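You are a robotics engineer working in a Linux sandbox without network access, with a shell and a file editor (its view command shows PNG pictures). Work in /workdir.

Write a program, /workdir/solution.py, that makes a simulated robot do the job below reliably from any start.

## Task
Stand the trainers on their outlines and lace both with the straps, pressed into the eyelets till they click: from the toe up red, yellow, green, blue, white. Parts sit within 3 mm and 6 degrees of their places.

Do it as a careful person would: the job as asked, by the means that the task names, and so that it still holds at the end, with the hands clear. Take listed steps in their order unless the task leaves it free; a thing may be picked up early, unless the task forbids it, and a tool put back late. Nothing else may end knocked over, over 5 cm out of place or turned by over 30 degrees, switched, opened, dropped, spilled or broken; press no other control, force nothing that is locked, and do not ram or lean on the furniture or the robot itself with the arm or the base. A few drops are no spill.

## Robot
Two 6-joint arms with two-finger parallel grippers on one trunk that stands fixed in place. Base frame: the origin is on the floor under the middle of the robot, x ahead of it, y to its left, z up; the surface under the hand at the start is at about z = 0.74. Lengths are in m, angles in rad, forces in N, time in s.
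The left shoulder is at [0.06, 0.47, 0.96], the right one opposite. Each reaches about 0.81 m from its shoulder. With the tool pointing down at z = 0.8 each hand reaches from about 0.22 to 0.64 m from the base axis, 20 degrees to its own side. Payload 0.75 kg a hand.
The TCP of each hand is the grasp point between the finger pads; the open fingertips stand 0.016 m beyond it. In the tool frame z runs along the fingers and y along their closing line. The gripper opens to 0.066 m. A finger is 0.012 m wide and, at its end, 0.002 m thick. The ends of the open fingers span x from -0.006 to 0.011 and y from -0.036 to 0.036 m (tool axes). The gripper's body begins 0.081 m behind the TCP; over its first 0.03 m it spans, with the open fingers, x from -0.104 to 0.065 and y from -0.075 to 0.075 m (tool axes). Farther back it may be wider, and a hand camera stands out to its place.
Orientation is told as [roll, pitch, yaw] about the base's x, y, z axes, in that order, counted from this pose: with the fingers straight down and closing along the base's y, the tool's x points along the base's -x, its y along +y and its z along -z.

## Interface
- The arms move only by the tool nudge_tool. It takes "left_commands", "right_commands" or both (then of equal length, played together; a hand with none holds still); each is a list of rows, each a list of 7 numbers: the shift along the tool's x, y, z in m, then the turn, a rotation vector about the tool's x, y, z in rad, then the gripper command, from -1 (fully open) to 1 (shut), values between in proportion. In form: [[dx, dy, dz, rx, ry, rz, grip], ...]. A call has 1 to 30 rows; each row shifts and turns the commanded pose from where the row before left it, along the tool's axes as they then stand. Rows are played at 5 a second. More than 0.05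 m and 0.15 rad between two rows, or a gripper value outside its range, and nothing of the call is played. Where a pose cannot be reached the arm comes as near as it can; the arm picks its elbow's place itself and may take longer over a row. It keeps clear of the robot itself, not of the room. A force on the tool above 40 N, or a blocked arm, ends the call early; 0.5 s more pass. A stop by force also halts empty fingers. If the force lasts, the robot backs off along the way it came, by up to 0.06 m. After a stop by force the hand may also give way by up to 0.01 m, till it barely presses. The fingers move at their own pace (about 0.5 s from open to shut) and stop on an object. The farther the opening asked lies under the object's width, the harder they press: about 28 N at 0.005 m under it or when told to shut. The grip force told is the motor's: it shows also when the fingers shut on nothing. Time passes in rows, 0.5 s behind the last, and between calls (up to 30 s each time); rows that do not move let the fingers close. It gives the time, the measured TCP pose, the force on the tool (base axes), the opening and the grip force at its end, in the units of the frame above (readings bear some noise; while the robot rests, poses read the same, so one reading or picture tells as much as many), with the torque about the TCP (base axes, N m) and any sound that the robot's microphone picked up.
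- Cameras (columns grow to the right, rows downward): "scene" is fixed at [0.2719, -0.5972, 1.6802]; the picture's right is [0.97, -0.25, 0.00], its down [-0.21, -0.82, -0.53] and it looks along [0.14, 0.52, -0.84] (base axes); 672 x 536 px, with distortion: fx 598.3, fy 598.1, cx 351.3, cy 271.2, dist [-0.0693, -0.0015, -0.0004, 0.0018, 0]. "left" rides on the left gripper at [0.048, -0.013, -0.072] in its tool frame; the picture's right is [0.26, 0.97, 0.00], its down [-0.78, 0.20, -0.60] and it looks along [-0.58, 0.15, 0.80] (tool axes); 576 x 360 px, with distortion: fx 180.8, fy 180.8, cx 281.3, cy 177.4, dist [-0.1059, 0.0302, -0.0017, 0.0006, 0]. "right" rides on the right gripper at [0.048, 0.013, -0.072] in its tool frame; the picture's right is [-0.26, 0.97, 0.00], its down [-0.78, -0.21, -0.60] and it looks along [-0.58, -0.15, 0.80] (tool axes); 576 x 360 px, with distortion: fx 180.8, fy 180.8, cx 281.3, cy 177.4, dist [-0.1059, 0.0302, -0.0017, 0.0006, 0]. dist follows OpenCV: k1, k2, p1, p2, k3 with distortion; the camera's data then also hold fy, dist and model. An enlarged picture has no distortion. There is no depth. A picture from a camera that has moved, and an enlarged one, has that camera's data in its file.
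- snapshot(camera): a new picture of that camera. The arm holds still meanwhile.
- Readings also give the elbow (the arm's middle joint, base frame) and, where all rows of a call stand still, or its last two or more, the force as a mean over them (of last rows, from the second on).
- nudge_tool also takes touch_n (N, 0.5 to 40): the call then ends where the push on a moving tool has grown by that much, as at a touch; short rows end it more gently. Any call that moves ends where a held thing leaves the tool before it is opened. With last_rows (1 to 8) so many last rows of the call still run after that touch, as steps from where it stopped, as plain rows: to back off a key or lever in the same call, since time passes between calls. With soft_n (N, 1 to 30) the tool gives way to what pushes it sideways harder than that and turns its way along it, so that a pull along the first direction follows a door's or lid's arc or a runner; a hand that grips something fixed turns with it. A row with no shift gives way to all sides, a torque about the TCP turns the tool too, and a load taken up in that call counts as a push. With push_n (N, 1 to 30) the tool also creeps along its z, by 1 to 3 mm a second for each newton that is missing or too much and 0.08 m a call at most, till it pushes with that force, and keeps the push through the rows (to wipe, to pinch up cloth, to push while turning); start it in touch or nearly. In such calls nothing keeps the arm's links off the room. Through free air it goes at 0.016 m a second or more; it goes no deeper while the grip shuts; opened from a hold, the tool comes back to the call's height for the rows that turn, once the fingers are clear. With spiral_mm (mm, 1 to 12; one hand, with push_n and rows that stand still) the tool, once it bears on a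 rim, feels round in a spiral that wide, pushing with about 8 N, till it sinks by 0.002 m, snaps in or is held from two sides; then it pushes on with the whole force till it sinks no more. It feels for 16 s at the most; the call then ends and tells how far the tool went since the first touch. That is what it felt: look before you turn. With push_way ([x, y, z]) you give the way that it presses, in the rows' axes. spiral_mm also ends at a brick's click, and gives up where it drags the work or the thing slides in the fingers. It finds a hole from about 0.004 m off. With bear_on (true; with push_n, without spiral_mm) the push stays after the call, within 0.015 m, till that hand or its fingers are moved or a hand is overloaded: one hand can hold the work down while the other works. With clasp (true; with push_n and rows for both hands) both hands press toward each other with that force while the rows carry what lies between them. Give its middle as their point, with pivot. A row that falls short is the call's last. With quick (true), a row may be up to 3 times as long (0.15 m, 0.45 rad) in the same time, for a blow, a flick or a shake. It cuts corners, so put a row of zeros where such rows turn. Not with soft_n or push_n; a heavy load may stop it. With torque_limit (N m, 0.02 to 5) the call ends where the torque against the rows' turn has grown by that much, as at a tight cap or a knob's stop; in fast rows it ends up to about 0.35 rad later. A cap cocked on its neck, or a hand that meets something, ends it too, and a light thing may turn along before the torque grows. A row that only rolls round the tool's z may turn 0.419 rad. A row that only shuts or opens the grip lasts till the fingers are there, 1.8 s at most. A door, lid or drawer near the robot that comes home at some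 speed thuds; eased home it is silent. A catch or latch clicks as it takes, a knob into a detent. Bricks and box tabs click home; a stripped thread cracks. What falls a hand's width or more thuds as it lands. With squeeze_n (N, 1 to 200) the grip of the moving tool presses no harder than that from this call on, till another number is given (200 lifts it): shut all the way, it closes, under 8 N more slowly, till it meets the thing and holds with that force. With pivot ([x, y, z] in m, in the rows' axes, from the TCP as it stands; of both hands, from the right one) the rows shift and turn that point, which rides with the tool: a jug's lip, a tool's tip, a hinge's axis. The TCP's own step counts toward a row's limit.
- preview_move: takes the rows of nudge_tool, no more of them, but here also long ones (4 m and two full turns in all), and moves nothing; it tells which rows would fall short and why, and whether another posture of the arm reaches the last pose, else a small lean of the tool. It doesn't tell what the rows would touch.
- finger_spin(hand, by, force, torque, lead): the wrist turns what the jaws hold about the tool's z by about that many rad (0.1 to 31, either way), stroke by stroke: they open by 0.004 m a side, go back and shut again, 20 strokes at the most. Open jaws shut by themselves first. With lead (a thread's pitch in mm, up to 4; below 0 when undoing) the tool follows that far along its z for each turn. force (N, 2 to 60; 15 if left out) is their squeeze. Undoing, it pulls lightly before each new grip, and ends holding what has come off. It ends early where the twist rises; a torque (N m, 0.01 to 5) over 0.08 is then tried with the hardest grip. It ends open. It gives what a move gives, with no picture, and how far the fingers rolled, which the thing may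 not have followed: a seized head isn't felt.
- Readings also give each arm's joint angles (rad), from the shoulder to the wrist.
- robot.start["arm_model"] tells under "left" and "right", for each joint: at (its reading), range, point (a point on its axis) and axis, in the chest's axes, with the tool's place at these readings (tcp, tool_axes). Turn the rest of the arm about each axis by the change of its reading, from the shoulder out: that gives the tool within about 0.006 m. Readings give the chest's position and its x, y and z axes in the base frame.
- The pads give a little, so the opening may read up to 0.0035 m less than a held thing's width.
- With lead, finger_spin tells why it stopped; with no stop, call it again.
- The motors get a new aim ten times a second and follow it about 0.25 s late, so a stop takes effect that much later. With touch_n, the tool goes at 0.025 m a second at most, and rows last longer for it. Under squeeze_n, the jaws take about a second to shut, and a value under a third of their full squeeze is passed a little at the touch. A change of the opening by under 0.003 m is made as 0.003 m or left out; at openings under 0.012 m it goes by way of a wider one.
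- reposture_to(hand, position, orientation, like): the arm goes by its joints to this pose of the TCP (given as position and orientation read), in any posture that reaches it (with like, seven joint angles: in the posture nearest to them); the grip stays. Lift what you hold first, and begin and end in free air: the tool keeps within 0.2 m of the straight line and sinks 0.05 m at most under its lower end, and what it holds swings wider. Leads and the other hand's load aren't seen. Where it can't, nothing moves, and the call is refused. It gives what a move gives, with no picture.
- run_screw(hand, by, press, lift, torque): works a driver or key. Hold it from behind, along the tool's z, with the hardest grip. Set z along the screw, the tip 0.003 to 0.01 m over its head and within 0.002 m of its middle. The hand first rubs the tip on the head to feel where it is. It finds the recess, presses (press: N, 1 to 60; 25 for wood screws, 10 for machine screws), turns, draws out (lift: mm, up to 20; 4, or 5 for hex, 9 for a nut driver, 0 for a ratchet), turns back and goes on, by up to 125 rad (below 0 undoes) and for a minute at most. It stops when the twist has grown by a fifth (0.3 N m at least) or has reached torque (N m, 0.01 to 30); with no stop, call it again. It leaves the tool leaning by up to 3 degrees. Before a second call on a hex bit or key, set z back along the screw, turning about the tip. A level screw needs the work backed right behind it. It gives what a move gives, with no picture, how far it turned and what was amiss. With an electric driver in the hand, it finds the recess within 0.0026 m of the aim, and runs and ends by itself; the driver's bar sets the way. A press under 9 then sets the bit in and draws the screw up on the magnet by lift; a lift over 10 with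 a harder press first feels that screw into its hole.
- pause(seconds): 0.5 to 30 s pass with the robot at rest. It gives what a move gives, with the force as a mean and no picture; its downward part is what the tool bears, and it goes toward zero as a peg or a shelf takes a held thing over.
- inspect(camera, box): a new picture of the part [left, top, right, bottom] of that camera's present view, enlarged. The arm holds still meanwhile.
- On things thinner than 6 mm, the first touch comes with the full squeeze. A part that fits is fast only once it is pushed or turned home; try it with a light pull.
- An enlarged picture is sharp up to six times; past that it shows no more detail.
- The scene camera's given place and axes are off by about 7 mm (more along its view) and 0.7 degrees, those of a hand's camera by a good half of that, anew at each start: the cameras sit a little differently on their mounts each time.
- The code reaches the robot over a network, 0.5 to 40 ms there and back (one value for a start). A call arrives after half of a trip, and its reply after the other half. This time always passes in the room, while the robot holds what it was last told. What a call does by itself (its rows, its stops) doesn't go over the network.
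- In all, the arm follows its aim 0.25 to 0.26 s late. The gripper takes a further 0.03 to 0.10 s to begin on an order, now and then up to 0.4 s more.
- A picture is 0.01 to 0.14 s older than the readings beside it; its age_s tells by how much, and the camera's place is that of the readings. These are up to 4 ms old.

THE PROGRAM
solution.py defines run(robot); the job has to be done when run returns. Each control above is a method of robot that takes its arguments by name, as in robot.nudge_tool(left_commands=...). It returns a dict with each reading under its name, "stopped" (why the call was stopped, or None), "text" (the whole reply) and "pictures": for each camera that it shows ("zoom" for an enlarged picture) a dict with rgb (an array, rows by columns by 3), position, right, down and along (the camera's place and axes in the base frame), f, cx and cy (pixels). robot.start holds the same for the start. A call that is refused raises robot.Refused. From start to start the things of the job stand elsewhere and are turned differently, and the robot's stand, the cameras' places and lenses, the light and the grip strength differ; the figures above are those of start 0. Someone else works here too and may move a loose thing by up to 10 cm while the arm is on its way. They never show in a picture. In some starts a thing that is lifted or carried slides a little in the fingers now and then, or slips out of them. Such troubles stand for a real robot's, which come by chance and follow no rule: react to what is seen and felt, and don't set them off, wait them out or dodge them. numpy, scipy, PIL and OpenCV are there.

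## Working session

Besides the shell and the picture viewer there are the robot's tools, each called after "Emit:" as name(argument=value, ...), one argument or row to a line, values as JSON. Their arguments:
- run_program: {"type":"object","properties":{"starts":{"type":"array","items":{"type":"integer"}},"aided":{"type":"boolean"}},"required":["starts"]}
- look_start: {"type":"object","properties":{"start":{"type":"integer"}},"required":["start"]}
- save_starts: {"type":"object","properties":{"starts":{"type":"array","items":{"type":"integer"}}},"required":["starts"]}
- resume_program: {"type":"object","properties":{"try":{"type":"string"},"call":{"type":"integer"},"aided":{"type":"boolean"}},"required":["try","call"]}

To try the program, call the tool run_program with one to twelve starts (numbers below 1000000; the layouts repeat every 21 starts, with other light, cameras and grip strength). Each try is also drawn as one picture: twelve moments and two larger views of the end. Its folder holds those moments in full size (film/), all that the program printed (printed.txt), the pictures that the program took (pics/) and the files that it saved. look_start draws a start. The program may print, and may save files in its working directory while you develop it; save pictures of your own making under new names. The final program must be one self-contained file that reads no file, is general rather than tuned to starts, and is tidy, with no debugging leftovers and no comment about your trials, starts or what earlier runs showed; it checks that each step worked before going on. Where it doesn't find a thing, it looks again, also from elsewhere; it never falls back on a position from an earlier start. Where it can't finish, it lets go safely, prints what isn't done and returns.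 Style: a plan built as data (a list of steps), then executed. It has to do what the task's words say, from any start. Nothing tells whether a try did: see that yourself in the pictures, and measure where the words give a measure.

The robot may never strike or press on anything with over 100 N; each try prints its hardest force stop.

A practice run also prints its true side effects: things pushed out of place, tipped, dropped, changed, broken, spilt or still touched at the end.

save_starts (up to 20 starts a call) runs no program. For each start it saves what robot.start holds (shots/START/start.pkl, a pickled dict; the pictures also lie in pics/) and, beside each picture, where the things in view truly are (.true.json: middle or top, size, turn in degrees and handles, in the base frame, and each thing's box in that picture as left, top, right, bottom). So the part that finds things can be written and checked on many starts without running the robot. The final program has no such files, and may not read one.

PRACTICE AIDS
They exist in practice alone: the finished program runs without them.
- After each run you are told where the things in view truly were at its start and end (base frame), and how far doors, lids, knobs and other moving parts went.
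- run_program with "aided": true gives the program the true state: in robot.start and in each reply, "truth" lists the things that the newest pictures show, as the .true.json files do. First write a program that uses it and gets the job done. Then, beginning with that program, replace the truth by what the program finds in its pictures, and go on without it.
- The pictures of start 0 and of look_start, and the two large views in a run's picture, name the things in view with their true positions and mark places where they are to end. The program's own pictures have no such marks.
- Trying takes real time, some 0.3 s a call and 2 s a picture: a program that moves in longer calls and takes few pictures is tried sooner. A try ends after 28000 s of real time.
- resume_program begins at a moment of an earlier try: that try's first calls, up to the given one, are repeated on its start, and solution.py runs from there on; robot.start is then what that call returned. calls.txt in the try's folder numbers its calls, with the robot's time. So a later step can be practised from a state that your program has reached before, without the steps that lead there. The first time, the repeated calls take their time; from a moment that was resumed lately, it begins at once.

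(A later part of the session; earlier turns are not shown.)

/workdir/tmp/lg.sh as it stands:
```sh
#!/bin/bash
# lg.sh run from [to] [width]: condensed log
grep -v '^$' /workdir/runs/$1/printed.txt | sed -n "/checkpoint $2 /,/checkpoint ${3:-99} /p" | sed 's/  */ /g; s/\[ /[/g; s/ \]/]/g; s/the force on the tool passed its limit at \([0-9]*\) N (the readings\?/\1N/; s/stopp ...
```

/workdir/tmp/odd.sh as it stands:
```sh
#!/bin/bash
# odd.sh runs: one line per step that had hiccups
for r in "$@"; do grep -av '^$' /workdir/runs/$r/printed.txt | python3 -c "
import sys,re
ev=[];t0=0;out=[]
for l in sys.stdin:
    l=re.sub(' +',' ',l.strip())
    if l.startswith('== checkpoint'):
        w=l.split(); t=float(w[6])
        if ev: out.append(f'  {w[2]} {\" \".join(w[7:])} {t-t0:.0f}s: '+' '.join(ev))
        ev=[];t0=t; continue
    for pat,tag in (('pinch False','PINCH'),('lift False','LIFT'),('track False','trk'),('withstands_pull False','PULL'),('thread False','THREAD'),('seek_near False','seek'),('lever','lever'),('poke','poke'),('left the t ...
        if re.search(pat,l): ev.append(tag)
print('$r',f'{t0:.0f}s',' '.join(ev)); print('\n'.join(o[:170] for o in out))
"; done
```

Emit:
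run_program(
  starts=[67,81,42,45,40,110,113,64,97],
)

```text
start 67: the program ran to its end; ended at 909 s after 726 calls; force stops 3, the hardest at 40 N; side effects: none; picture: runs/072_start67/film.png
truly, at the start (base frame, m): washed left trainer middle [0.56, -0.246, 0.801], turned 90.0 degrees; washed right trainer middle [0.573, 0.187, 0.801], turned 93.0 degrees; red lace strap middle [0.427, -0.386, 0.757], turned -22.0 degrees; yellow lace strap middle [0.282, -0.165, 0.744], turned 78.0 degrees; green lace strap middle [0.282, -0.275, 0.744], turned 24.0 degrees; blue lace strap middle [0.723, -0.373, 0.744], turned 47.0 degrees; white lace strap middle [0.41, -0.334, 0.744], turned 51.0 degrees; red lace strap middle [0.339, 0.174, 0.744], turned 175.0 degrees; yellow lace strap middle [0.363, 0.299, 0.744], turned 125.0 degrees; green lace strap middle [0.605, 0.303, 0.757], turned -90.0 degrees; blue lace strap middle [0.728, 0.288, 0.744], turned -9.0 degrees; white lace strap middle [0.621, 0.401, 0.744], turned -100.0 degrees; tongue of the washed left trainer middle [0.562, -0.248, 0.828], turned to -0.0 degrees (shut 0.0, open 50.0); tongue of the washed right trainer middle [0.575, 0.189, 0.828], turned to -0.0 degrees (shut 0.0, open 50.0)
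truly, at the end (base frame, m): washed left trainer middle [0.56, -0.098, 0.813], turned 89.0 degrees; washed right trainer middle [0.559, 0.037, 0.813], turned 91.0 degrees; red lace strap middle [0.526, -0.099, 0.836], turned 88.0 degrees; yellow lace strap middle [0.542, -0.1, 0.845], turned 89.0 degrees; green lace strap middle [0.558, -0.1, 0.854], turned 88.0 degrees; blue lace strap middle [0.574, -0.101, 0.863], turned 89.0 degrees; white lace strap middle [0.59, -0.101, 0.87], turned 90.0 degrees; red lace strap middle [0.525, 0.038, 0.836], turned 92.0 degrees; yellow lace strap middle [0.541, 0.039, 0.845], turned 92.0 degrees; green lace strap middle [0.557, 0.039, 0.854], turned -89.0 degrees; blue lace strap middle [0.573, 0.039, 0.863], turned 91.0 degrees; white lace strap middle [0.588, 0.039, 0.871], turned 93.0 degrees
truly, parts that move: tongue of the washed left trainer turns from 0 (shut) to 50 (open) degrees: -0 at the start, -0 to -0 on the way, -0 at the end; tongue of the washed right trainer turns from 0 (shut) to 50 (open) degrees: -0 at the start, -0 to -0 on the way, -0 at the end

start 81: the program ran to its end; ended at 1392 s after 1138 calls; force stops 14, the hardest at 45 N; side effects: none; picture: runs/072_start81/film.png
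truly, at the start (base frame, m): washed left trainer middle [0.568, -0.237, 0.801], turned 92.0 degrees; washed right trainer middle [0.594, 0.177, 0.801], turned 96.0 degrees; red lace strap middle [0.279, -0.251, 0.744], turned -65.0 degrees; yellow lace strap middle [0.696, -0.338, 0.744], turned 18.0 degrees; green lace strap middle [0.377, -0.248, 0.744], turned -79.0 degrees; blue lace strap middle [0.445, -0.361, 0.758], turned -108.0 degrees; white lace strap middle [0.295, -0.332, 0.744], turned 142.0 degrees; red lace strap middle [0.731, 0.298, 0.744], turned -63.0 degrees; yellow lace strap middle [0.47, 0.304, 0.758], turned 76.0 degrees; green lace strap middle [0.615, 0.422, 0.744], turned -57.0 degrees; blue lace strap middle [0.301, 0.287, 0.744], turned -145.0 degrees; white lace strap middle [0.274, 0.208, 0.744], turned -27.0 degrees; tongue of the washed left trainer middle [0.57, -0.239, 0.828], turned to -0.0 degrees (shut 0.0, open 50.0); tongue of the washed right trainer middle [0.596, 0.178, 0.828], turned to -0.0 degrees (shut 0.0, open 50.0); pleated air filter middle [0.435, -0.53, 0.75], turned -90.0 degrees; blue foam bottle middle [0.53, 0.415, 0.793], turned -90.0 degrees
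truly, at the end (base frame, m): washed left trainer middle [0.558, -0.098, 0.813], turned 90.0 degrees; washed right trainer middle [0.558, 0.039, 0.813], turned 90.0 degrees; red lace strap middle [0.524, -0.1, 0.836], turned -92.0 degrees; yellow lace strap middle [0.54, -0.1, 0.845], turned 88.0 degrees; green lace strap middle [0.556, -0.1, 0.854], turned 89.0 degrees; blue lace strap middle [0.572, -0.101, 0.863], turned -91.0 degrees; white lace strap middle [0.588, -0.101, 0.87], turned 90.0 degrees; red lace strap middle [0.524, 0.04, 0.836], turned 91.0 degrees; yellow lace strap middle [0.54, 0.041, 0.845], turned -89.0 degrees; green lace strap middle [0.556, 0.041, 0.854], turned 91.0 degrees; blue lace strap middle [0.572, 0.041, 0.863], turned 91.0 degrees; white lace strap middle [0.588, 0.041, 0.87], turned 90.0 degrees
truly, parts that move: tongue of the washed left trainer turns from 0 (shut) to 50 (open) degrees: -0 at the start, -0 to -0 on the way, -0 at the end; tongue of the washed right trainer turns from 0 (shut) to 50 (open) degrees: -0 at the start, -0 to -0 on the way, -0 at the end

start 42: the program ran to its end; ended at 862 s after 691 calls; force stops 5, the hardest at 40 N; side effects: none; picture: runs/072_start42/film.png
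truly, at the start (base frame, m): washed left trainer middle [0.566, -0.241, 0.801], turned 89.0 degrees; washed right trainer middle [0.59, 0.174, 0.801], turned 87.0 degrees; red lace strap middle [0.525, -0.363, 0.757], turned -90.0 degrees; yellow lace strap middle [0.605, -0.363, 0.757], turned -90.0 degrees; green lace strap middle [0.697, -0.355, 0.744], turned -44.0 degrees; blue lace strap middle [0.339, -0.15, 0.744], turned -175.0 degrees; white lace strap middle [0.356, -0.347, 0.744], turned 43.0 degrees; red lace strap middle [0.286, 0.176, 0.744], turned -124.0 degrees; green lace strap middle [0.307, 0.299, 0.744], turned -9.0 degrees; blue lace strap middle [0.485, 0.303, 0.757], turned -90.0 degrees; white lace strap middle [0.386, 0.144, 0.744], turned -74.0 degrees; tongue of the washed left trainer middle [0.568, -0.243, 0.828], turned to -0.0 degrees (shut 0.0, open 50.0); tongue of the washed right trainer middle [0.592, 0.175, 0.828], turned to -0.0 degrees (shut 0.0, open 50.0); pleated air filter middle [0.435, -0.53, 0.75], turned -90.0 degrees; cartridge cap middle [0.6, -0.457, 0.753], turned -90.0 degrees; filter grille middle [0.518, -0.53, 0.747], turned -90.0 degrees
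truly, at the end (base frame, m): washed left trainer middle [0.558, -0.097, 0.813], turned 90.0 degrees; washed right trainer middle [0.558, 0.039, 0.813], turned 90.0 degrees; red lace strap middle [0.524, -0.098, 0.836], turned -90.0 degrees; yellow lace strap middle [0.54, -0.099, 0.845], turned -90.0 degrees; green lace strap middle [0.556, -0.099, 0.854], turned 90.0 degrees; blue lace strap middle [0.572, -0.099, 0.863], turned 90.0 degrees; white lace strap middle [0.588, -0.099, 0.87], turned 89.0 degrees; red lace strap middle [0.524, 0.04, 0.836], turned -89.0 degrees; yellow lace strap middle [0.54, 0.041, 0.845], turned 91.0 degrees; green lace strap middle [0.556, 0.041, 0.854], turned 90.0 degrees; blue lace strap middle [0.572, 0.041, 0.863], turned 90.0 degrees; white lace strap middle [0.588, 0.041, 0.87], turned 91.0 degrees
truly, parts that move: tongue of the washed left trainer turns from 0 (shut) to 50 (open) degrees: -0 at the start, -0 to -0 on the way, -0 at the end; tongue of the washed right trainer turns from 0 (shut) to 50 (open) degrees: -0 at the start, -0 to -0 on the way, -0 at the end

start 45: the program ran to its end; ended at 748 s after 645 calls; force stops 0; side effects: none; picture: runs/072_start45/film.png
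truly, at the start (base frame, m): washed left trainer middle [0.524, -0.239, 0.801], turned 90.0 degrees; washed right trainer middle [0.557, 0.175, 0.801], turned 89.0 degrees; red lace strap middle [0.525, -0.363, 0.757], turned -90.0 degrees; yellow lace strap middle [0.605, -0.363, 0.757], turned -90.0 degrees; green lace strap middle [0.445, -0.363, 0.757], turned -90.0 degrees; blue lace strap middle [0.755, -0.291, 0.744], turned -87.0 degrees; white lace strap middle [0.355, -0.347, 0.744], turned 105.0 degrees; red lace strap middle [0.669, 0.289, 0.744], turned 88.0 degrees; yellow lace strap middle [0.394, 0.285, 0.744], turned 110.0 degrees; green lace strap middle [0.605, 0.303, 0.757], turned -90.0 degrees; blue lace strap middle [0.323, 0.226, 0.744], turned -124.0 degrees; white lace strap middle [0.632, 0.399, 0.744], turned 156.0 degrees; tongue of the washed left trainer middle [0.526, -0.241, 0.828], turned to -0.0 degrees (shut 0.0, open 50.0); tongue of the washed right trainer middle [0.559, 0.176, 0.828], turned to -0.0 degrees (shut 0.0, open 50.0)
truly, at the end (base frame, m): washed left trainer middle [0.56, -0.098, 0.813], turned 89.0 degrees; washed right trainer middle [0.559, 0.039, 0.813], turned 90.0 degrees; red lace strap middle [0.526, -0.099, 0.836], turned -92.0 degrees; yellow lace strap middle [0.542, -0.1, 0.845], turned -91.0 degrees; green lace strap middle [0.558, -0.1, 0.854], turned -91.0 degrees; blue lace strap middle [0.574, -0.1, 0.863], turned 90.0 degrees; white lace strap middle [0.59, -0.1, 0.87], turned 89.0 degrees; red lace strap middle [0.525, 0.04, 0.836], turned 90.0 degrees; yellow lace strap middle [0.541, 0.041, 0.845], turned 91.0 degrees; green lace strap middle [0.557, 0.041, 0.854], turned -88.0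 degrees; blue lace strap middle [0.573, 0.041, 0.863], turned 91.0 degrees; white lace strap middle [0.633, 0.4, 0.744], turned 160.0 degrees
truly, parts that move: tongue of the washed left trainer turns from 0 (shut) to 50 (open) degrees: -0 at the start, -0 to -0 on the way, -0 at the end; tongue of the washed right trainer turns from 0 (shut) to 50 (open) degrees: -0 at the start, -0 to -0 on the way, -0 at the end

start 40: the program ran to its end; ended at 1126 s after 1066 calls; force stops 3, the hardest at 48 N; side effects: none; picture: runs/072_start40/film.png
truly, at the start (base frame, m): washed left trainer middle [0.577, -0.237, 0.801], turned 90.0 degrees; washed right trainer middle [0.564, 0.175, 0.801], turned 89.0 degrees; red lace strap middle [0.757, -0.348, 0.744], turned -101.0 degrees; yellow lace strap middle [0.678, -0.364, 0.744], turned 156.0 degrees; green lace strap middle [0.377, -0.278, 0.744], turned -83.0 degrees; blue lace strap middle [0.281, -0.352, 0.744], turned 84.0 degrees; white lace strap middle [0.262, -0.231, 0.744], turned 78.0 degrees; red lace strap middle [0.652, 0.377, 0.744], turned 100.0 degrees; yellow lace strap middle [0.353, 0.249, 0.744], turned -51.0 degrees; green lace strap middle [0.605, 0.303, 0.757], turned -90.0 degrees; blue lace strap middle [0.333, 0.348, 0.744], turned -79.0 degrees; white lace strap middle [0.562, 0.367, 0.744], turned 165.0 degrees; tongue of the washed right trainer middle [0.566, 0.177, 0.828], turned to -0.0 degrees (shut 0.0, open 50.0); tongue of the washed left trainer middle [0.579, -0.239, 0.828], turned to -0.0 degrees (shut 0.0, open 50.0); blue foam bottle middle [0.53, 0.415, 0.793], turned -90.0 degrees
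truly, at the end (base frame, m): washed left trainer middle [0.558, -0.098, 0.813], turned 89.0 degrees; washed right trainer middle [0.558, 0.039, 0.813], turned 91.0 degrees; red lace strap middle [0.524, -0.099, 0.836], turned 89.0 degrees; yellow lace strap middle [0.54, -0.099, 0.845], turned 89.0 degrees; green lace strap middle [0.556, -0.1, 0.854], turned 89.0 degrees; blue lace strap middle [0.572, -0.1, 0.863], turned 88.0 degrees; white lace strap middle [0.588, -0.1, 0.87], turned 89.0 degrees; red lace strap middle [0.524, 0.04, 0.836], turned 90.0 degrees; yellow lace strap middle [0.54, 0.04, 0.845], turned 92.0 degrees; green lace strap middle [0.556, 0.041, 0.854], turned 90.0 degrees; blue lace strap middle [0.572, 0.041, 0.863], turned 91.0 degrees; white lace strap middle [0.562, 0.367, 0.744], turned 165.0 degrees
truly, parts that move: tongue of the washed right trainer turns from 0 (shut) to 50 (open) degrees: -0 at the start, -0 to -0 on the way, -0 at the end; tongue of the washed left trainer turns from 0 (shut) to 50 (open) degrees: -0 at the start, -0 to -0 on the way, -0 at the end

start 110: the program ran to its end; ended at 1191 s after 958 calls; force stops 11, the hardest at 40 N; side effects: none; picture: runs/072_start110/film.png
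truly, at the start (base frame, m): washed left trainer middle [0.592, -0.227, 0.801], turned 90.0 degrees; washed right trainer middle [0.588, 0.183, 0.801], turned 90.0 degrees; red lace strap middle [0.68, -0.34, 0.744], turned -115.0 degrees; yellow lace strap middle [0.605, -0.363, 0.757], turned -90.0 degrees; green lace strap middle [0.385, -0.236, 0.744], turned -45.0 degrees; blue lace strap middle [0.512, -0.359, 0.758], turned -96.0 degrees; white lace strap middle [0.485, -0.363, 0.757], turned -90.0 degrees; red lace strap middle [0.666, 0.317, 0.744], turned -172.0 degrees; yellow lace strap middle [0.388, 0.356, 0.744], turned -154.0 degrees; green lace strap middle [0.623, 0.379, 0.744], turned -180.0 degrees; blue lace strap middle [0.352, 0.25, 0.744], turned 124.0 degrees; white lace strap middle [0.525, 0.303, 0.757], turned -90.0 degrees; tongue of the washed right trainer middle [0.59, 0.184, 0.828], turned to -0.0 degrees (shut 0.0, open 50.0); tongue of the washed left trainer middle [0.593, -0.229, 0.828], turned to -0.0 degrees (shut 0.0, open 50.0); pleated air filter middle [0.435, -0.53, 0.75], turned -90.0 degrees; cartridge cap middle [0.6, -0.457, 0.753], turned -90.0 degrees
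truly, at the end (base frame, m): washed left trainer middle [0.558, -0.098, 0.813], turned 89.0 degrees; washed right trainer middle [0.558, 0.038, 0.813], turned 91.0 degrees; red lace strap middle [0.524, -0.099, 0.836], turned -91.0 degrees; yellow lace strap middle [0.54, -0.1, 0.845], turned -92.0 degrees; green lace strap middle [0.556, -0.1, 0.854], turned 88.0 degrees; blue lace strap middle [0.572, -0.101, 0.863], turned 88.0 degrees; white lace strap middle [0.588, -0.101, 0.87], turned -91.0 degrees; red lace strap middle [0.524, 0.04, 0.836], turned 91.0 degrees; yellow lace strap middle [0.54, 0.04, 0.845], turned 92.0 degrees; green lace strap middle [0.556, 0.04, 0.854], turned 92.0 degrees; blue lace strap middle [0.572, 0.04, 0.863], turned 91.0 degrees; white lace strap middle [0.588, 0.041, 0.87], turned 91.0 degrees
truly, parts that move: tongue of the washed right trainer turns from 0 (shut) to 50 (open) degrees: -0 at the start, -0 to -0 on the way, -0 at the end; tongue of the washed left trainer turns from 0 (shut) to 50 (open) degrees: -0 at the start, -0 to -0 on the way, -0 at the end

start 113: the program ran to its end; ended at 894 s after 696 calls; force stops 2, the hardest at 40 N; side effects: none; picture: runs/072_start113/film.png
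truly, at the start (base frame, m): washed left trainer middle [0.575, -0.244, 0.801], turned 93.0 degrees; washed right trainer middle [0.56, 0.186, 0.801], turned 90.0 degrees; red lace strap middle [0.716, -0.356, 0.744], turned 4.0 degrees; yellow lace strap middle [0.605, -0.363, 0.757], turned -90.0 degrees; green lace strap middle [0.445, -0.363, 0.757], turned -90.0 degrees; blue lace strap middle [0.295, -0.263, 0.744], turned 7.0 degrees; white lace strap middle [0.332, -0.173, 0.744], turned 120.0 degrees; red lace strap middle [0.302, 0.11, 0.744], turned -96.0 degrees; yellow lace strap middle [0.351, 0.099, 0.744], turned -88.0 degrees; green lace strap middle [0.68, 0.296, 0.744], turned -154.0 degrees; blue lace strap middle [0.469, 0.275, 0.757], turned -172.0 degrees; white lace strap middle [0.325, 0.299, 0.744], turned 130.0 degrees; tongue of the washed right trainer middle [0.562, 0.187, 0.828], turned to -0.0 degrees (shut 0.0, open 50.0); tongue of the washed left trainer middle [0.577, -0.246, 0.828], turned to -0.0 degrees (shut 0.0, open 50.0); blue foam bottle middle [0.53, 0.415, 0.793], turned -90.0 degrees
truly, at the end (base frame, m): washed left trainer middle [0.559, -0.097, 0.813], turned 89.0 degrees; washed right trainer middle [0.559, 0.038, 0.813], turned 91.0 degrees; red lace strap middle [0.525, -0.098, 0.836], turned 89.0 degrees; yellow lace strap middle [0.541, -0.099, 0.845], turned -92.0 degrees; green lace strap middle [0.557, -0.099, 0.854], turned -92.0 degrees; blue lace strap middle [0.573, -0.099, 0.863], turned 89.0 degrees; white lace strap middle [0.589, -0.1, 0.87], turned 87.0 degrees; red lace strap middle [0.524, 0.039, 0.836], turned 91.0 degrees; yellow lace strap middle [0.54, 0.039, 0.845], turned 92.0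 degrees; green lace strap middle [0.556, 0.04, 0.854], turned 91.0 degrees; blue lace strap middle [0.573, 0.04, 0.863], turned -89.0 degrees; white lace strap middle [0.589, 0.04, 0.87], turned 91.0 degrees
truly, parts that move: tongue of the washed right trainer turns from 0 (shut) to 50 (open) degrees: -0 at the start, -0 to -0 on the way, -0 at the end; tongue of the washed left trainer turns from 0 (shut) to 50 (open) degrees: -0 at the start, -0 to -0 on the way, -0 at the end

start 64: the program ran to its end; ended at 1061 s after 870 calls; force stops 2, the hardest at 40 N; side effects: none; picture: runs/072_start64/film.png
truly, at the start (base frame, m): washed left trainer middle [0.539, -0.234, 0.801], turned 87.0 degrees; washed right trainer middle [0.557, 0.178, 0.801], turned 85.0 degrees; red lace strap middle [0.387, -0.376, 0.744], turned 69.0 degrees; yellow lace strap middle [0.7, -0.358, 0.744], turned -69.0 degrees; green lace strap middle [0.445, -0.363, 0.757], turned -90.0 degrees; blue lace strap middle [0.315, -0.248, 0.744], turned -134.0 degrees; white lace strap middle [0.355, -0.094, 0.744], turned 69.0 degrees; red lace strap middle [0.35, 0.267, 0.744], turned -56.0 degrees; yellow lace strap middle [0.332, 0.149, 0.744], turned -149.0 degrees; green lace strap middle [0.509, 0.356, 0.744], turned -2.0 degrees; blue lace strap middle [0.631, 0.4, 0.744], turned 39.0 degrees; white lace strap middle [0.663, 0.298, 0.744], turned -22.0 degrees; tongue of the washed right trainer middle [0.559, 0.179, 0.828], turned to -0.0 degrees (shut 0.0, open 50.0); tongue of the washed left trainer middle [0.54, -0.236, 0.828], turned to -0.0 degrees (shut 0.0, open 50.0)
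truly, at the end (base frame, m): washed left trainer middle [0.558, -0.098, 0.813], turned 89.0 degrees; washed right trainer middle [0.558, 0.038, 0.813], turned 91.0 degrees; red lace strap middle [0.524, -0.099, 0.836], turned 88.0 degrees; yellow lace strap middle [0.54, -0.1, 0.845], turned 90.0 degrees; green lace strap middle [0.556, -0.1, 0.854], turned -91.0 degrees; blue lace strap middle [0.572, -0.1, 0.863], turned 89.0 degrees; white lace strap middle [0.588, -0.1, 0.87], turned 87.0 degrees; red lace strap middle [0.524, 0.039, 0.836], turned 91.0 degrees; yellow lace strap middle [0.54, 0.04, 0.845], turned 92.0 degrees; green lace strap middle [0.556, 0.04, 0.854], turned 91.0 degrees; blue lace strap middle [0.572, 0.041, 0.863], turned 91.0 degrees; white lace strap middle [0.588, 0.041, 0.87], turned 90.0 degrees
truly, parts that move: tongue of the washed right trainer turns from 0 (shut) to 50 (open) degrees: -0 at the start, -0 to -0 on the way, -0 at the end; tongue of the washed left trainer turns from 0 (shut) to 50 (open) degrees: -0 at the start, -0 to -0 on the way, -0 at the end

start 97: the program ran to its end; ended at 739 s after 842 calls; force stops 5, the hardest at 41 N; side effects: tr red left is still touched; picture: runs/072_start97/film.png
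truly, at the start (base frame, m): washed left trainer middle [0.49, -0.237, 0.801], turned 92.0 degrees; washed right trainer middle [0.577, 0.185, 0.801], turned 91.0 degrees; red lace strap middle [0.71, -0.379, 0.744], turned 106.0 degrees; yellow lace strap middle [0.694, -0.251, 0.744], turned 13.0 degrees; green lace strap middle [0.445, -0.363, 0.757], turned -90.0 degrees; blue lace strap middle [0.268, -0.323, 0.744], turned 149.0 degrees; white lace strap middle [0.363, -0.42, 0.744], turned -26.0 degrees; yellow lace strap middle [0.34, 0.289, 0.744], turned -122.0 degrees; green lace strap middle [0.613, 0.414, 0.744], turned 143.0 degrees; blue lace strap middle [0.343, 0.122, 0.744], turned -135.0 degrees; white lace strap middle [0.5, 0.349, 0.755], turned -30.0 degrees; tongue of the washed left trainer middle [0.492, -0.239, 0.828], turned to -0.0 degrees (shut 0.0, open 50.0); tongue of the washed right trainer middle [0.579, 0.186, 0.828], turned to -0.0 degrees (shut 0.0, open 50.0); pleated air filter middle [0.435, -0.53, 0.75], turned -90.0 degrees; cartridge cap middle [0.6, -0.457, 0.753], turned -90.0 degrees; filter grille middle [0.518, -0.53, 0.747], turned -90.0 degrees
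truly, at the end (base frame, m): washed left trainer middle [0.559, -0.099, 0.813], turned 90.0 degrees; washed right trainer middle [0.562, 0.038, 0.813], turned 90.0 degrees; red lace strap middle [-0.022, -0.201, 0.989], turned 16.0 degrees; yellow lace strap middle [0.694, -0.251, 0.744], turned 13.0 degrees; green lace strap middle [0.445, -0.363, 0.757], turned -90.0 degrees; blue lace strap middle [0.268, -0.323, 0.744], turned 149.0 degrees; white lace strap middle [0.363, -0.42, 0.744], turned -26.0 degrees; red lace strap middle [0.683, 0.286, 0.744], turned 17.0 degrees; yellow lace strap middle [0.34, 0.289, 0.744], turned -122.0 degrees; green lace strap middle [0.613, 0.414, 0.744], turned 143.0 degrees; blue lace strap middle [0.343, 0.122, 0.744], turned -135.0 degrees; white lace strap middle [0.5, 0.349, 0.755], turned -30.0 degrees
truly, parts that move: tongue of the washed left trainer turns from 0 (shut) to 50 (open) degrees: -0 at the start, -0 to -0 on the way, -0 at the end; tongue of the washed right trainer turns from 0 (shut) to 50 (open) degrees: -0 at the start, -0 to -0 on the way, -0 at the end
```

```bash
cd /workdir; tmp/odd.sh 072_start{67,81,42,45,40,110,113,64,97} | cut -c1-170; echo; tmp/lg.sh 072_start45 16 99 200 | head -40
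```

```text
072_start67 902s 
  8 lace left red 100s: stop LIFT
  13 lace right green 41s: stop
  15 lace right blue 78s: stop
  16 lace left white 124s: trk PINCH
  17 lace right white 102s: PULL
072_start81 1385s 
  8 lace left red 209s: stop PULL PULL POP NOTSEATED NOTSEATED PINCH NOTSEATED PULL MEND
  9 lace right red 89s: stop PINCH PULL PULL
  10 lace left yellow 124s: PULL PULL PULL PULL stop
  11 lace right yellow 252s: stop LEFT stop LIFT stop LEFT stop LIFT lever LEFT stop LIFT stop stop lever LEFT stop LIFT poke stop poke
  14 lace left blue 227s: LEFT stop LIFT stop LIFT lever stop LEFT stop LIFT stop lever stop LEFT stop LIFT PINCH
  15 lace right blue 77s: stop
072_start42 855s 
  9 lace right red 142s: trk PINCH seek POP NOTSEATED NOTSEATED MEND
  11 lace right yellow 105s: PINCH
  12 lace left green 49s: stop stop stop
  14 lace left blue 90s: stop stop
072_start45 639s PINCH PINCH stop PINCH seek FAILED FAILED seek FAILED FAILED seek FAILED FAILED FAILED

072_start40 736s seek seek seek seek seek seek seek seek seek seek seek seek seek seek seek seek seek seek seek seek seek seek seek seek seek seek FAILED seek seek seek s
  10 lace left yellow 103s: PULL PULL
  12 lace left green 45s: stop
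  13 lace right green 85s: stop
  15 lace right blue 55s: PULL stop
  16 lace left white 123s: seek seek seek seek seek seek seek seek seek
072_start110 1184s 
  8 lace left red 180s: PULL PULL POP NOTSEATED NOTSEATED PINCH NOTSEATED PINCH NOTSEATED PINCH NOTSEATED MEND
  10 lace left yellow 45s: stop
  11 lace right yellow 89s: POP
  14 lace left blue 309s: LEFT stop LIFT stop stop LEFT stop LIFT stop stop stop stop lever stop LIFT stop lever LEFT stop LIFT stop poke seek poke poke stop
072_start113 888s 
  12 lace left green 43s: stop
  14 lace left blue 44s: stop
  15 lace right blue 140s: LEFT stop LIFT LEFT stop LIFT lever
072_start64 1054s 
  13 lace right green 152s: stop PULL THREAD
  15 lace right blue 92s: stop
  16 lace left white 249s: seek seek seek seek seek seek trk PINCH trk PINCH seek seek seek seek seek seek seek seek seek seek PULL
  17 lace right white 112s: seek seek seek seek
072_start97 131s PINCH stop stop FAILED stop stop FAILED stop FAILED
  6 stand right 37s: TAKE

== checkpoint 16 call 546 t 639.4 lace left white
644s scene_hints white strap of the right trainer [[(0.631), (0.382)], [(0.758), (0.2)], [(0.537), (0.514)], [(0.534), (0.423)]]
653s confirm True sup 0.93/174 [0.626 0.382 0.746] yaw154 up[0.43 0.9 -0.01]
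 grasp S-pin slant120 lean0 flip-1 askew10 trouble 0.07 kerb -50.0 jams 0
660s track True sup 0.95/277 [-0.9 0.3 -43.1] [-1.3 0.9 0.4]
661s track True sup 0.90/272 [0.4 4. -25.4] [0.4 0.7 0.2]
662s track True sup 0.87/261 [-2. 0.1 -13.] [0.5 0.7 0.6]
664s track True sup 0.86/258 [-2.2 0.6 -9.2] [0.7 0.5 0.5]
666s pinch False w0.0
674s confirm True sup 0.91/172 [0.627 0.381 0.747] yaw162 up[0.32 0.95 -0.01]
 grasp S-pin slant120 lean0 flip-1 askew10 trouble 0.02 kerb -50.0 jams 0
681s track True sup 0.93/266 [1.9 0.1 -46.6] [-1.3 1.8 -0.4]
682s track True sup 0.87/256 [-2.4 -2.1 -21.6] [0.2 1.2 -0.]
683s track True sup 0.85/247 [-1.9 -0.1 -12.2] [0.1 1.2 -0.1]
685s track True sup 0.85/247 [-2. -0.4 -7.3] [0. 0.4 -0.2]
687s pinch False w0.0
690s ease 22 -> 29.2
695s confirm True sup 0.93/169 [0.628 0.381 0.746] yaw159 up[0.36 0.93 -0.01]
 grasp S-pin slant120 lean0 flip1 askew10 trouble 0.21 kerb -50.0 jams 0
702s note left stop r21 the arm was blocked measured F [-6.7 2.2 -4.2]
702s track True sup 0.93/192 [-93.1 31.9 -198.4] [1.3 -0.1 5.]
703s track True sup 0.96/198 [-92.1 30.9 -198.9] [1. -0.4 5.]
704s track True sup 0.94/196 [-92. 30.3 -199.] [0.8 -0.4 5.1]
705s track True sup 0.95/217 [-86.2 27.9 -190.1] [-0.5 -0.5 5.9]
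705s pinch False w13.0
705s is_free False [0.613 0.4 0.915] yaw171 up[0.09 -0.01 -1.]
705s is_free False [0.598 0.403 0.915] yaw171 up[0.17 -0.03 -0.98]
705s is_free False [0.581 0.405 0.915] yaw171 up[0.26 -0.04 -0.97]
705s is_free False [0.563 0.408 0.915] yaw171 up[0.34 -0.05 -0.94]
705s is_free False [0.544 0.411 0.915] yaw171 up[0.42 -0.06 -0.91]
705s is_free False [0.523 0.414 0.915] yaw171 up[0.49 -0.08 -0.87]
705s is_free False [0.498 0.418 0.915] yaw171 up[0.57 -0.09 -0.82]
705s is_free False [0.469 0.423 0.915] yaw171 up[0.64 -0.1 -0.77]
705s seek_near False [0.626 0.382 0.74]
720s scene_hints FAILED an arm could not be drawn back
ATTEMPT FAILED an arm could not be drawn back
723s seek_near False [0.626 0.382 0.74]
738s scene_hints FAILED an arm could not be drawn back
ATTEMPT FAILED an arm could not be drawn back
740s seek_near False [0.626 0.382 0.74]
```

```bash
cd /workdir; cat tmp/calls.py; python3 tmp/calls.py 072_start45 689 712 1 | cut -c1-260 | head -50
```

```text
import sys; sys.path.insert(0,'/workdir/dev')
from hooks import *
R=read_rec(sys.argv[1]); t0,t1=float(sys.argv[2]),float(sys.argv[3]); full=len(sys.argv)>4
for i,(n,k,r) in enumerate(R):
    if n!='inspect' and t0<=r.get('t',-1)<=t1:
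        a='left' if 'left_commands' in k else 'right'; rows=np.array(k.get(a+'_commands',[[0]*7]))
        print(i,r['t'],a,len(rows),(rows[:,:3].sum(0)*1e3).round(1),'g%.2f'%rows[-1,6],r[a+'_position'],'w',r[a+'_gripper_width'],r[a+'_finger_force'],'F',r[a+'_contact_force'],r.get('heard',''),r['stopped'] or '',r[a+'_joint angles'] if full else '')
        if full: print('    ',[l[:300] for l in r['text'].split('\n') if not l.startswith(('left_','right_','t:','chest'))])
583 690.3 left 5 [ -2.9  -1.5 -19.1] g0.36 [0.6075, 0.3721, 0.7893] w 0.0211 0.1 F [-29.2, 12.0, 3.7]   [0.346, 1.166, 0.0, 0.618, -0.483, 1.606, -1.494]
     ["left joints allow a turn about the tool's z of: [1.571, -4.538]"]
585 695.3 left 22 [ 113.4   -6.7 -126.2] g0.36 [0.6309, 0.4093, 0.9318] w 0.0211 0.0 F [-25.4, 1.5, -14.6]   [0.127, 1.175, 0.0, 0.019, -0.066, 1.97, -0.084]
     ["left joints allow a turn about the tool's z of: [2.967, -2.967]"]
589 702.0 left 21 [131.9 -29.   88.3] g0.61 [0.6017, 0.3762, 0.9853] w 0.013 0.0 F [-6.7, 2.2, -4.2]  stopped in row 21 (left hand): the arm was blocked; the commanded pose is now the measured one [0.365, 1.134, 0.0, 0.03, -0.646, 2.073, 1.227]
     ["left joints allow a turn about the tool's z of: [4.189, -1.745]", 'stops so far: 1', 'stopped in row 21 (left hand): the arm was blocked; the commanded pose is now the measured one']
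591 703.1 left 9 [100.2   8.  161. ] g0.61 [0.6016, 0.3762, 0.9852] w 0.013 0.1 F [-5.7, 1.6, -2.6]   [0.365, 1.134, 0.0, 0.03, -0.646, 2.073, 1.227]
     ['left hand out of reach, approached as far as the arm can: row 1 (row 1: joint 3 at its end (1 is at the shoulder); short by 0.03 m and 0.122 rad)', "left joints allow a turn about the tool's z of: [4.189, -1.745]", 'stops so far: 1']
593 704.1 left 9 [101.3  10.7 171.6] g0.61 [0.6016, 0.3763, 0.9851] w 0.013 0.2 F [-5.4, 2.1, -2.9]   [0.365, 1.134, 0.0, 0.03, -0.646, 2.073, 1.227]
     ['left hand out of reach, approached as far as the arm can: row 1 (row 1: joint 3 at its end (1 is at the shoulder); short by 0.029 m and 0.122 rad)', "left joints allow a turn about the tool's z of: [4.189, -1.745]", 'stops so far: 1']
595 705.2 left 10 [102.   11.5 175.3] g0.61 [0.6029, 0.3759, 0.9743] w 0.013 0.0 F [2.4, -0.9, -4.1]   [0.365, 1.133, 0.0, 0.077, -0.639, 2.054, 1.237]
     ['left hand out of reach, approached as far as the arm can: row 1 (row 1: joint 3 at its end (1 is at the shoulder); short by 0.03 m and 0.122 rad)', "left joints allow a turn about the tool's z of: [4.363, -1.745]", 'stops so far: 1']
605 706.9 left 28 [ 548.8 -280.8 -270. ] g0.61 [0.6025, 0.3736, 0.9856] w 0.013 0.0 F [6.8, -1.6, -1.3]   [0.37, 1.121, 0.0, 0.059, -0.648, 2.058, 1.206]
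     ['left hand out of reach, approached as far as the arm can: row 1 (row 1: joint 3 at its end (1 is at the shoulder); short by 0.02 m and 0.07 rad)', "left joints allow a turn about the tool's z of: [4.363, -1.745]", 'stops so far: 1']
606 709.2 left 30 [-487.3  374.4  176.2] g0.61 [0.4513, 0.4924, 1.1059] w 0.013 0.0 F [24.9, -3.2, 9.1]   [0.101, 0.408, 0.0, 0.935, -0.387, 2.189, 2.016]
     ['left hand out of reach, approached as far as the arm can: row 8 (row 8: joint 5 at its end (1 is at the shoulder); short by 0.023 m and 0.087 rad)', "left joints allow a turn about the tool's z of: [5.061, -0.873]", 'stops so far: 1']
607 709.9 left 25 [ 523.6 -311.8 -187. ] g0.61 [0.4537, 0.4873, 1.1114] w 0.013 0.2 F [-7.9, 1.0, -7.4]   [0.115, 0.408, 0.0, 0.913, -0.394, 2.19, 1.997]
     ['left hand out of reach, approached as far as the arm can: row 1 (row 1: joint 5 at its end (1 is at the shoulder); short by 0.024 m and 0.087 rad)', "left joints allow a turn about the tool's z of: [5.061, -1.047]", 'stops so far: 1']
608 710.7 left 30 [-341.2  240.4  -39.7] g0.61 [0.4519, 0.4846, 1.1093] w 0.013 0.1 F [24.9, -2.5, 7.6]   [0.115, 0.405, 0.0, 0.925, -0.375, 2.19, 2.042]
     ['left hand out of reach, approached as far as the arm can: row 1 (row 1: joint 5 at its end (1 is at the shoulder); short by 0.007 m and 0.052 rad)', "left joints allow a turn about the tool's z of: [5.061, -0.873]", 'stops so far: 1']
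609 711.4 left 30 [ 307.9 -112.5   13.6] g0.61 [0.4469, 0.4913, 1.1109] w 0.013 0.1 F [22.9, -2.4, 8.6]   [0.098, 0.387, 0.0, 0.946, -0.37, 2.19, 2.084]
     ['left hand out of reach, approached as far as the arm can: row 1 (row 1: joint 5 at its end (1 is at the shoulder); short by 0.008 m and 0.052 rad)', "left joints allow a turn about the tool's z of: [5.061, -0.873]", 'stops so far: 1']
```

View /workdir/runs/072_start45/film.png

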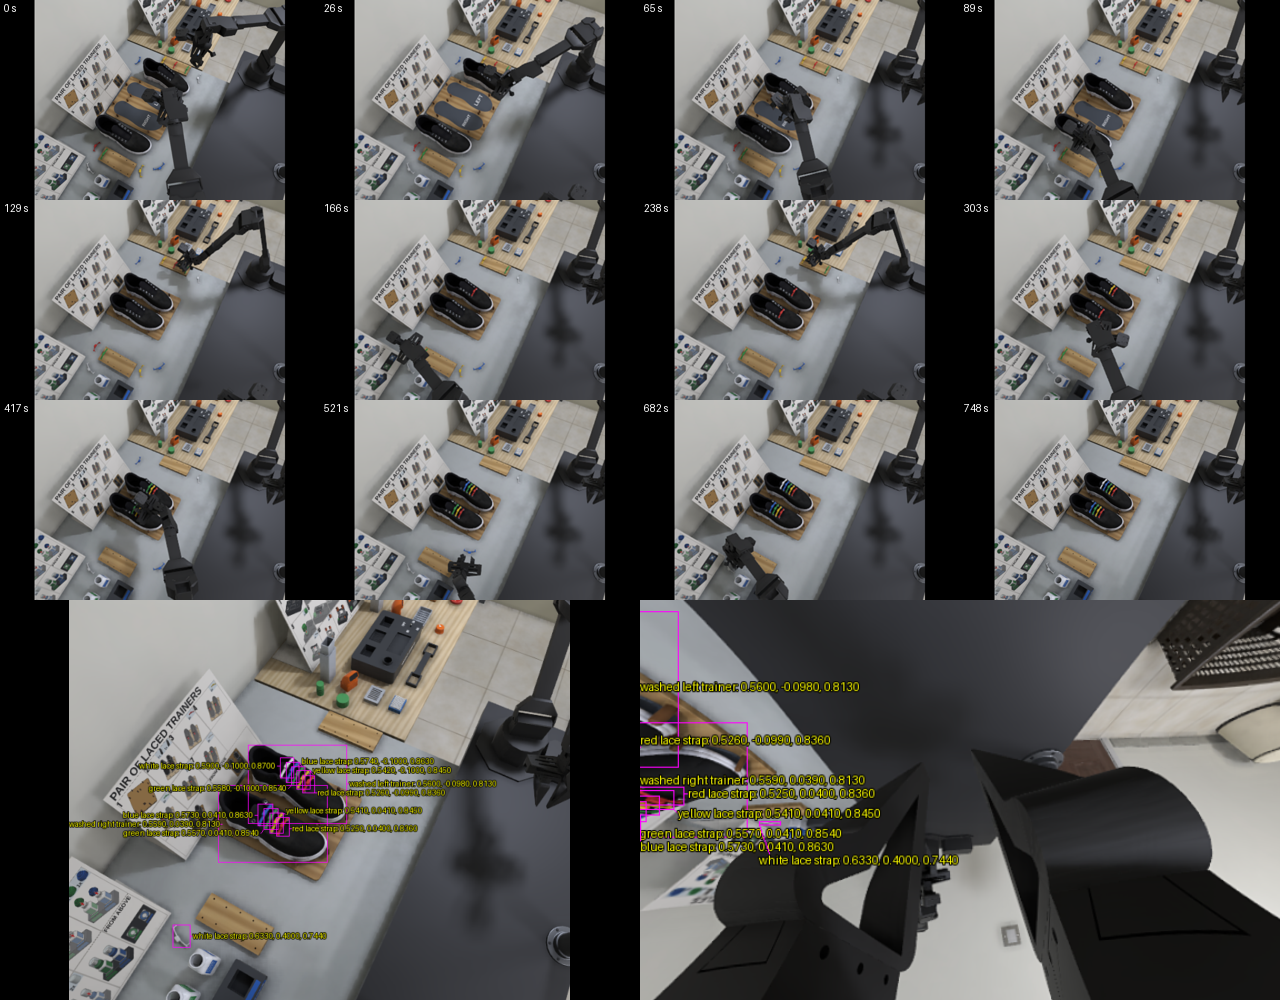

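```bash
cd /workdir; tmp/lg.sh 072_start97 7 99 200 | head -40; python3 tmp/calls.py 072_start97 135 200 1 | grep -v "joints allow" | cut -c1-260 | head -30
```

```text
== checkpoint 7 call 136 t 130.6 survey
127s scene_hints red strap of the left trainer [[(0.706), (-0.401)]]
138s confirm True sup 0.95/148 [0.713 -0.392 0.744] yaw106 up[0.96 0.27 -0.]
 grasp S-pin slant105 lean0 flip-1 askew15 trouble 0.25 kerb -50.0 jams 0
146s track True sup 0.97/243 [2.9 -0.7 -47.4] [0.5 0.8 0.1]
147s track True sup 0.93/240 [-0.3 -0.6 -24.7] [0.2 0.6 0.]
148s track True sup 0.92/239 [-0.8 -0.6 -12.9] [0.2 -0.8 0.1]
151s pinch True w6.4
153s ease 30 -> 30.5
153s check_hold True w6.4 sup 0.97/290 [0.4 -0.6 2.8] [-8.1 9.8 0.7]
153s lift True w6.4
164s check_hold True w6.4 sup 0.96/271 [0.3 -0.9 2.5] [-7.4 9.3 0.8]
170s put_aside False [0.291 -0.241 0.751] yaw-120 up[-0.7 0.41 -0.58]
174s confirm True sup 0.97/164 [0.296 -0.244 0.745] yaw-128 up[-0.79 0.62 0.01]
174s is_free False [0.266 -0.221 0.78] yaw-38 up[0.46 -0.36 -0.81]
174s is_free False [0.266 -0.221 0.78] yaw142 up[0.46 -0.36 -0.81]
 grasp S-ends slant78 lean0 flip1 askew0 trouble 0.00 kerb -50.0 jams 0
180s track True sup 0.96/256 [4.3 2.6 -43.7] [-0.3 0.3 0.2]
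181s track True sup 0.94/254 [3.4 -1.3 -24.1] [0.5 0.2 0.5]
182s track True sup 0.96/257 [1. -1.3 -13.4] [0.3 0.1 -0.2]
184s track True sup 0.95/259 [1.2 0.3 -8.8] [-0.2 0.1 0.1]
187s pinch False w0.0
190s ease 24 -> 21.2
194s confirm True sup 0.92/155 [0.296 -0.244 0.744] yaw-127 up[-0.8 0.6 0.01]
194s is_free False [0.264 -0.22 0.778] yaw-37 up[0.51 -0.38 -0.77]
194s is_free False [0.265 -0.221 0.78] yaw143 up[0.46 -0.35 -0.82]
 grasp S-ends slant66 lean0 flip-1 askew10 trouble 0.00 kerb -50.0 jams 0
200s track True sup 0.96/249 [3.9 -2. -44.3] [-0.1 1.3 0.3]
201s track True sup 0.98/168 [2. -1.7 -23.9] [0.1 0.3 -0.1]
202s track True sup 1.00/134 [1.2 0.6 -13.3] [-0.3 0.1 -0.2]
205s note right stop r1 40N F [1.6 1.2 -1.8]
206s pinch True w15.0
208s ease 30 -> 39.3
208s check_hold True w15.0 sup 0.89/62 [0.2 -1.4 -2.5] [3.6 1. 1.9]
208s lift True w15.0
210s check_hold True w15.0 sup 0.89/66 [0.3 -1.5 -2.8] [4.2 0.9 2.]
216s ease 24 -> 27.7
216s put_aside True [0.287 -0.243 0.744] yaw-121 up[-0.86 0.51 0.]
216s is_free False [0.254 -0.224 0.78] yaw-31 up[0.51 -0.29 -0.81]
216s is_free False [0.254 -0.224 0.78] yaw149 up[0.51 -0.29 -0.81]
138 138.1 right 28 [-289.4 -807.3  155.2] g-1.00 [0.66, -0.4164, 0.9292] w 0.066 0.0 F [-29.2, -2.2, -4.7]   [0.068, 0.792, 0.0, 0.796, 0.066, 1.316, -0.047]
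143 145.8 right 30 [-77.   -3.  136.4] g0.61 [0.6785, -0.3616, 0.8014] w 0.0132 0.0 F [-3.6, -0.8, 4.9]   [0.173, 1.037, 0.0, 0.756, 0.003, 1.112, -2.974]
145 147.0 right 2 [ 0.6  0.4 19.6] g0.61 [0.6818, -0.3616, 0.779] w 0.0132 0.2 F [-30.0, -7.3, 3.4]   [0.173, 1.103, 0.0, 0.698, 0.0, 1.117, -2.974]
147 148.2 right 2 [ 0.9  1.3 11.2] g0.61 [0.6841, -0.3616, 0.7673] w 0.0132 0.1 F [-31.5, -5.2, 3.6]   [0.173, 1.152, 0.0, 0.639, 0.0, 1.138, -2.974]
149 150.0 right 5 [ 0.8 -0.4 15.8] g0.61 [0.6915, -0.3616, 0.7562] w 0.0132 0.0 F [8.3, 1.8, 4.2]   [0.173, 1.192, 0.0, 0.597, -0.007, 1.112, -2.974]
150 151.1 right 1 [0. 0. 0.] g1.00 [0.6914, -0.3618, 0.7558] w 0.0064 33.0 F [-4.8, -0.9, 4.7]   [0.171, 1.194, 0.0, 0.597, -0.007, 1.112, -2.974]
151 152.7 right 5 [ 23.   -3.8 -54.9] g1.00 [0.693, -0.362, 0.7863] w 0.0064 33.0 F [30.2, 5.4, -7.2]   [0.171, 1.15, 0.0, 0.581, -0.005, 1.169, -2.978]
154 160.7 right 30 [ -70.8  101.7 -233.5] g1.00 [0.3943, -0.209, 0.9594] w 0.0064 33.1 F [12.4, 13.5, 0.5]   [0.831, 0.225, 0.0, 1.662, -0.384, 1.236, 0.592]
155 164.5 right 16 [180.1 -82.6 134.2] g1.00 [0.2713, -0.2711, 0.7877] w 0.0064 33.3 F [1.5, 3.1, 5.5]   [1.087, 0.283, 0.0, 2.391, -0.862, 0.672, 2.539]
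157 166.4 right 6 [ 9.7  5.2 16.9] g1.00 [0.2733, -0.2693, 0.7682] w 0.0064 33.2 F [-3.9, -5.2, 8.3]   [1.08, 0.354, 0.0, 2.386, -0.941, 0.62, 2.627]
158 167.2 right 1 [-5.5  3.5 -4.7] g1.00 [0.2748, -0.2696, 0.7684] w 0.0064 33.2 F [0.4, 0.9, -5.7]   [1.08, 0.354, 0.0, 2.386, -0.951, 0.623, 2.639]
159 168.1 right 1 [0. 0. 0.] g0.36 [0.2754, -0.2698, 0.7687] w 0.0213 0.1 F [0.8, 5.0, -6.3]   [1.079, 0.354, 0.0, 2.386, -0.956, 0.623, 2.641]
160 169.7 right 5 [ -3.   -0.4 -28.6] g0.36 [0.2657, -0.2647, 0.7939] w 0.0213 0.1 F [4.7, 9.6, -9.9]   [1.121, 0.264, 0.0, 2.391, -0.855, 0.691, 2.553]
162 173.9 right 18 [ -91.7   27.4 -114.4] g0.36 [0.294, -0.251, 0.9318] w 0.0213 0.0 F [-10.1, -7.6, -0.2]   [0.733, -0.021, 0.0, 2.039, 0.035, 1.143, -0.049]
168 179.7 right 19 [-30.6  22.2 132.7] g0.22 [0.2679, -0.2325, 0.7994] w 0.0264 0.1 F [2.3, 2.7, 6.6]   [0.969, 0.276, 0.0, 2.206, -0.281, 0.726, -1.255]
170 181.0 right 2 [-0.1 -6.5 18.6] g0.22 [0.2731, -0.2316, 0.7802] w 0.0264 0.0 F [-0.2, 1.1, 6.2]   [0.962, 0.335, 0.0, 2.208, -0.319, 0.66, -1.215]
172 182.3 right 2 [-2.7 -3.8  9.3] g0.22 [0.2733, -0.2315, 0.7694] w 0.0264 0.0 F [-6.9, -7.1, 6.0]   [0.962, 0.37, 0.0, 2.204, -0.33, 0.634, -1.211]
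174 183.5 right 2 [1.5 7.7 7.1] g0.22 [0.2734, -0.2332, 0.7653] w 0.0264 0.1 F [0.9, 2.0, 5.3]   [0.956, 0.384, 0.0, 2.203, -0.332, 0.628, -1.206]
176 184.8 right 4 [-0.3 -0.3 10.2] g0.22 [0.2737, -0.2351, 0.7638] w 0.0264 0.0 F [1.4, 2.8, 5.9]   [0.953, 0.387, 0.0, 2.204, -0.332, 0.628, -1.206]
177 185.6 right 1 [0. 0. 0.] g0.00 [0.2705, -0.2395, 0.7728] w 0.0264 0.0 F [4.5, 6.3, -9.9]   [0.953, 0.36, 0.0, 2.204, -0.311, 0.679, -1.234]
     []
178 186.6 right 1 [0. 0. 0.] g1.00 [0.2694, -0.2406, 0.7733] w 0.0 23.9 F [1.9, 2.8, -8.5]   [0.953, 0.36, 0.0, 2.204, -0.305, 0.686, -1.237]
179 187.3 right 1 [-2.9  4.9  8.7] g1.00 [0.2684, -0.2394, 0.7731] w 0.0 23.5 F [-0.6, -0.4, 3.9]   [0.953, 0.36, 0.0, 2.204, -0.295, 0.682, -1.244]
180 188.2 right 1 [0. 0. 0.] g0.36 [0.2685, -0.2389, 0.7729] w 0.0209 0.1 F [1.7, 1.8, 5.2]   [0.953, 0.36, 0.0, 2.204, -0.295, 0.679, -1.244]
181 189.8 right 5 [ -3.2  -6.1 -33.9] g0.36 [0.2626, -0.2355, 0.7933] w 0.0209 0.0 F [-0.4, -3.2, -10.1]   [0.97, 0.3, 0.0, 2.197, -0.257, 0.75, -1.267]
183 194.2 right 19 [  37.2  -23.5 -117.9] g0.36 [0.2982, -0.2496, 0.9247] w 0.0209 0.0 F [-9.9, -7.2, -1.2]   [0.714, 0.016, 0.0, 2.023, 0.059, 1.143, -0.068]
```

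```bash
cd /workdir; tmp/lg.sh 072_start40 16 99 200 | head -42
```

```text
== checkpoint 16 call 639 t 736.4 lace left white
741s scene_hints white strap of the right trainer [[(0.077), (0.282)], [(0.686), (0.436)], [(0.532), (0.653)], [(0.552), (0.536)]]
746s confirm False sup 0.03/1 [0.084 0.125 0.754] yaw75 up[0. 0. 1.]
746s confirm False sup 0.00/0 [0.225 0.214 0.754] yaw135 up[0. 0. 1.]
746s seek_near False [0.077 0.282 0.756]
749s scene_hints white strap of the right trainer [[(0.686), (0.447)], [(0.552), (0.536)], [(0.532), (0.655)], [(0.56), (0.485)]]
764s confirm False sup 0.04/6 [0.692 0.49 0.754] yaw158 up[0. 0. 1.]
764s confirm False sup 0.25/38 [0.683 0.428 0.754] yaw82 up[0. 0. 1.]
764s confirm False sup 0.38/28 [0.725 0.487 0.754] yaw0 up[0. 0. 1.]
764s confirm False sup 0.33/36 [0.684 0.382 0.754] yaw82 up[0. 0. 1.]
764s confirm False sup 0.15/24 [0.759 0.545 0.754] yaw53 up[0. 0. 1.]
764s confirm False sup 0.26/45 [0.741 0.503 0.744] yaw40 up[0.64 -0.77 0.]
764s confirm False sup 0.10/6 [0.691 0.491 0.754] yaw158 up[0. 0. 1.]
764s confirm False sup 0.29/12 [0.765 0.578 0.754] yaw82 up[0. 0. 1.]
764s seek_near False [0.686 0.447 0.755]
768s confirm False sup 0.32/25 [0.529 0.48 0.754] yaw0 up[0. 0. 1.]
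768s confirm False sup 0.16/24 [0.553 0.527 0.754] yaw112 up[0. 0. 1.]
768s confirm False sup 0.09/14 [0.581 0.541 0.744] yaw-144 up[-0.59 0.81 0.]
768s confirm False sup 0.34/26 [0.56 0.387 0.754] yaw158 up[0. 0. 1.]
768s confirm False sup 0.37/15 [0.608 0.638 0.754] yaw53 up[0. 0. 1.]
768s confirm False sup 0.24/17 [0.554 0.509 0.744] yaw112 up[0.93 0.37 0.]
768s confirm False sup 0.23/12 [0.512 0.416 0.744] yaw-168 up[-0.21 0.98 0.]
768s seek_near False [0.552 0.536 0.746]
772s confirm False sup 0.23/19 [0.595 0.669 0.744] yaw-128 up[-0.79 0.62 0.]
772s confirm False sup 0.16/13 [0.475 0.708 0.754] yaw112 up[0. 0. 1.]
772s confirm False sup 0.11/18 [0.518 0.619 0.754] yaw0 up[0. 0. 1.]
772s confirm False sup 0.15/21 [0.556 0.616 0.754] yaw165 up[0. 0. 1.]
772s confirm False sup 0.23/22 [0.702 0.713 0.744] yaw-56 up[-0.83 -0.56 0.]
772s confirm False sup 0.13/7 [0.515 0.789 0.744] yaw160 up[0.34 0.94 0.]
772s confirm False sup 0.17/9 [0.594 0.65 0.744] yaw80 up[0.98 -0.17 0.]
772s confirm False sup 0.26/17 [0.583 0.61 0.754] yaw172 up[0. 0. 1.]
772s seek_near False [0.532 0.655 0.755]
778s confirm False sup 0.29/14 [0.796 0.195 0.754] yaw7 up[0. 0. 1.]
778s confirm False sup 0.30/16 [0.743 0.096 0.754] yaw68 up[0. 0. 1.]
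778s confirm False sup 0.36/21 [0.73 0.384 0.744] yaw24 up[0.41 -0.91 0.]
778s seek_near False [0.681 0.231 0.741]
781s confirm False sup 0.34/15 [0.779 0.369 0.754] yaw158 up[0. 0. 1.]
781s confirm False sup 0.36/51 [0.686 0.407 0.754] yaw98 up[0. 0. 1.]
781s confirm False sup 0.16/5 [0.725 0.488 0.754] yaw53 up[0. 0. 1.]
781s confirm False sup 0.35/18 [0.683 0.447 0.754] yaw98 up[0. 0. 1.]
781s seek_near False [0.639 0.4 0.741]
784s confirm False sup 0.25/15 [0.536 0.405 0.744] yaw-24 up[-0.41 -0.91 0.]
```

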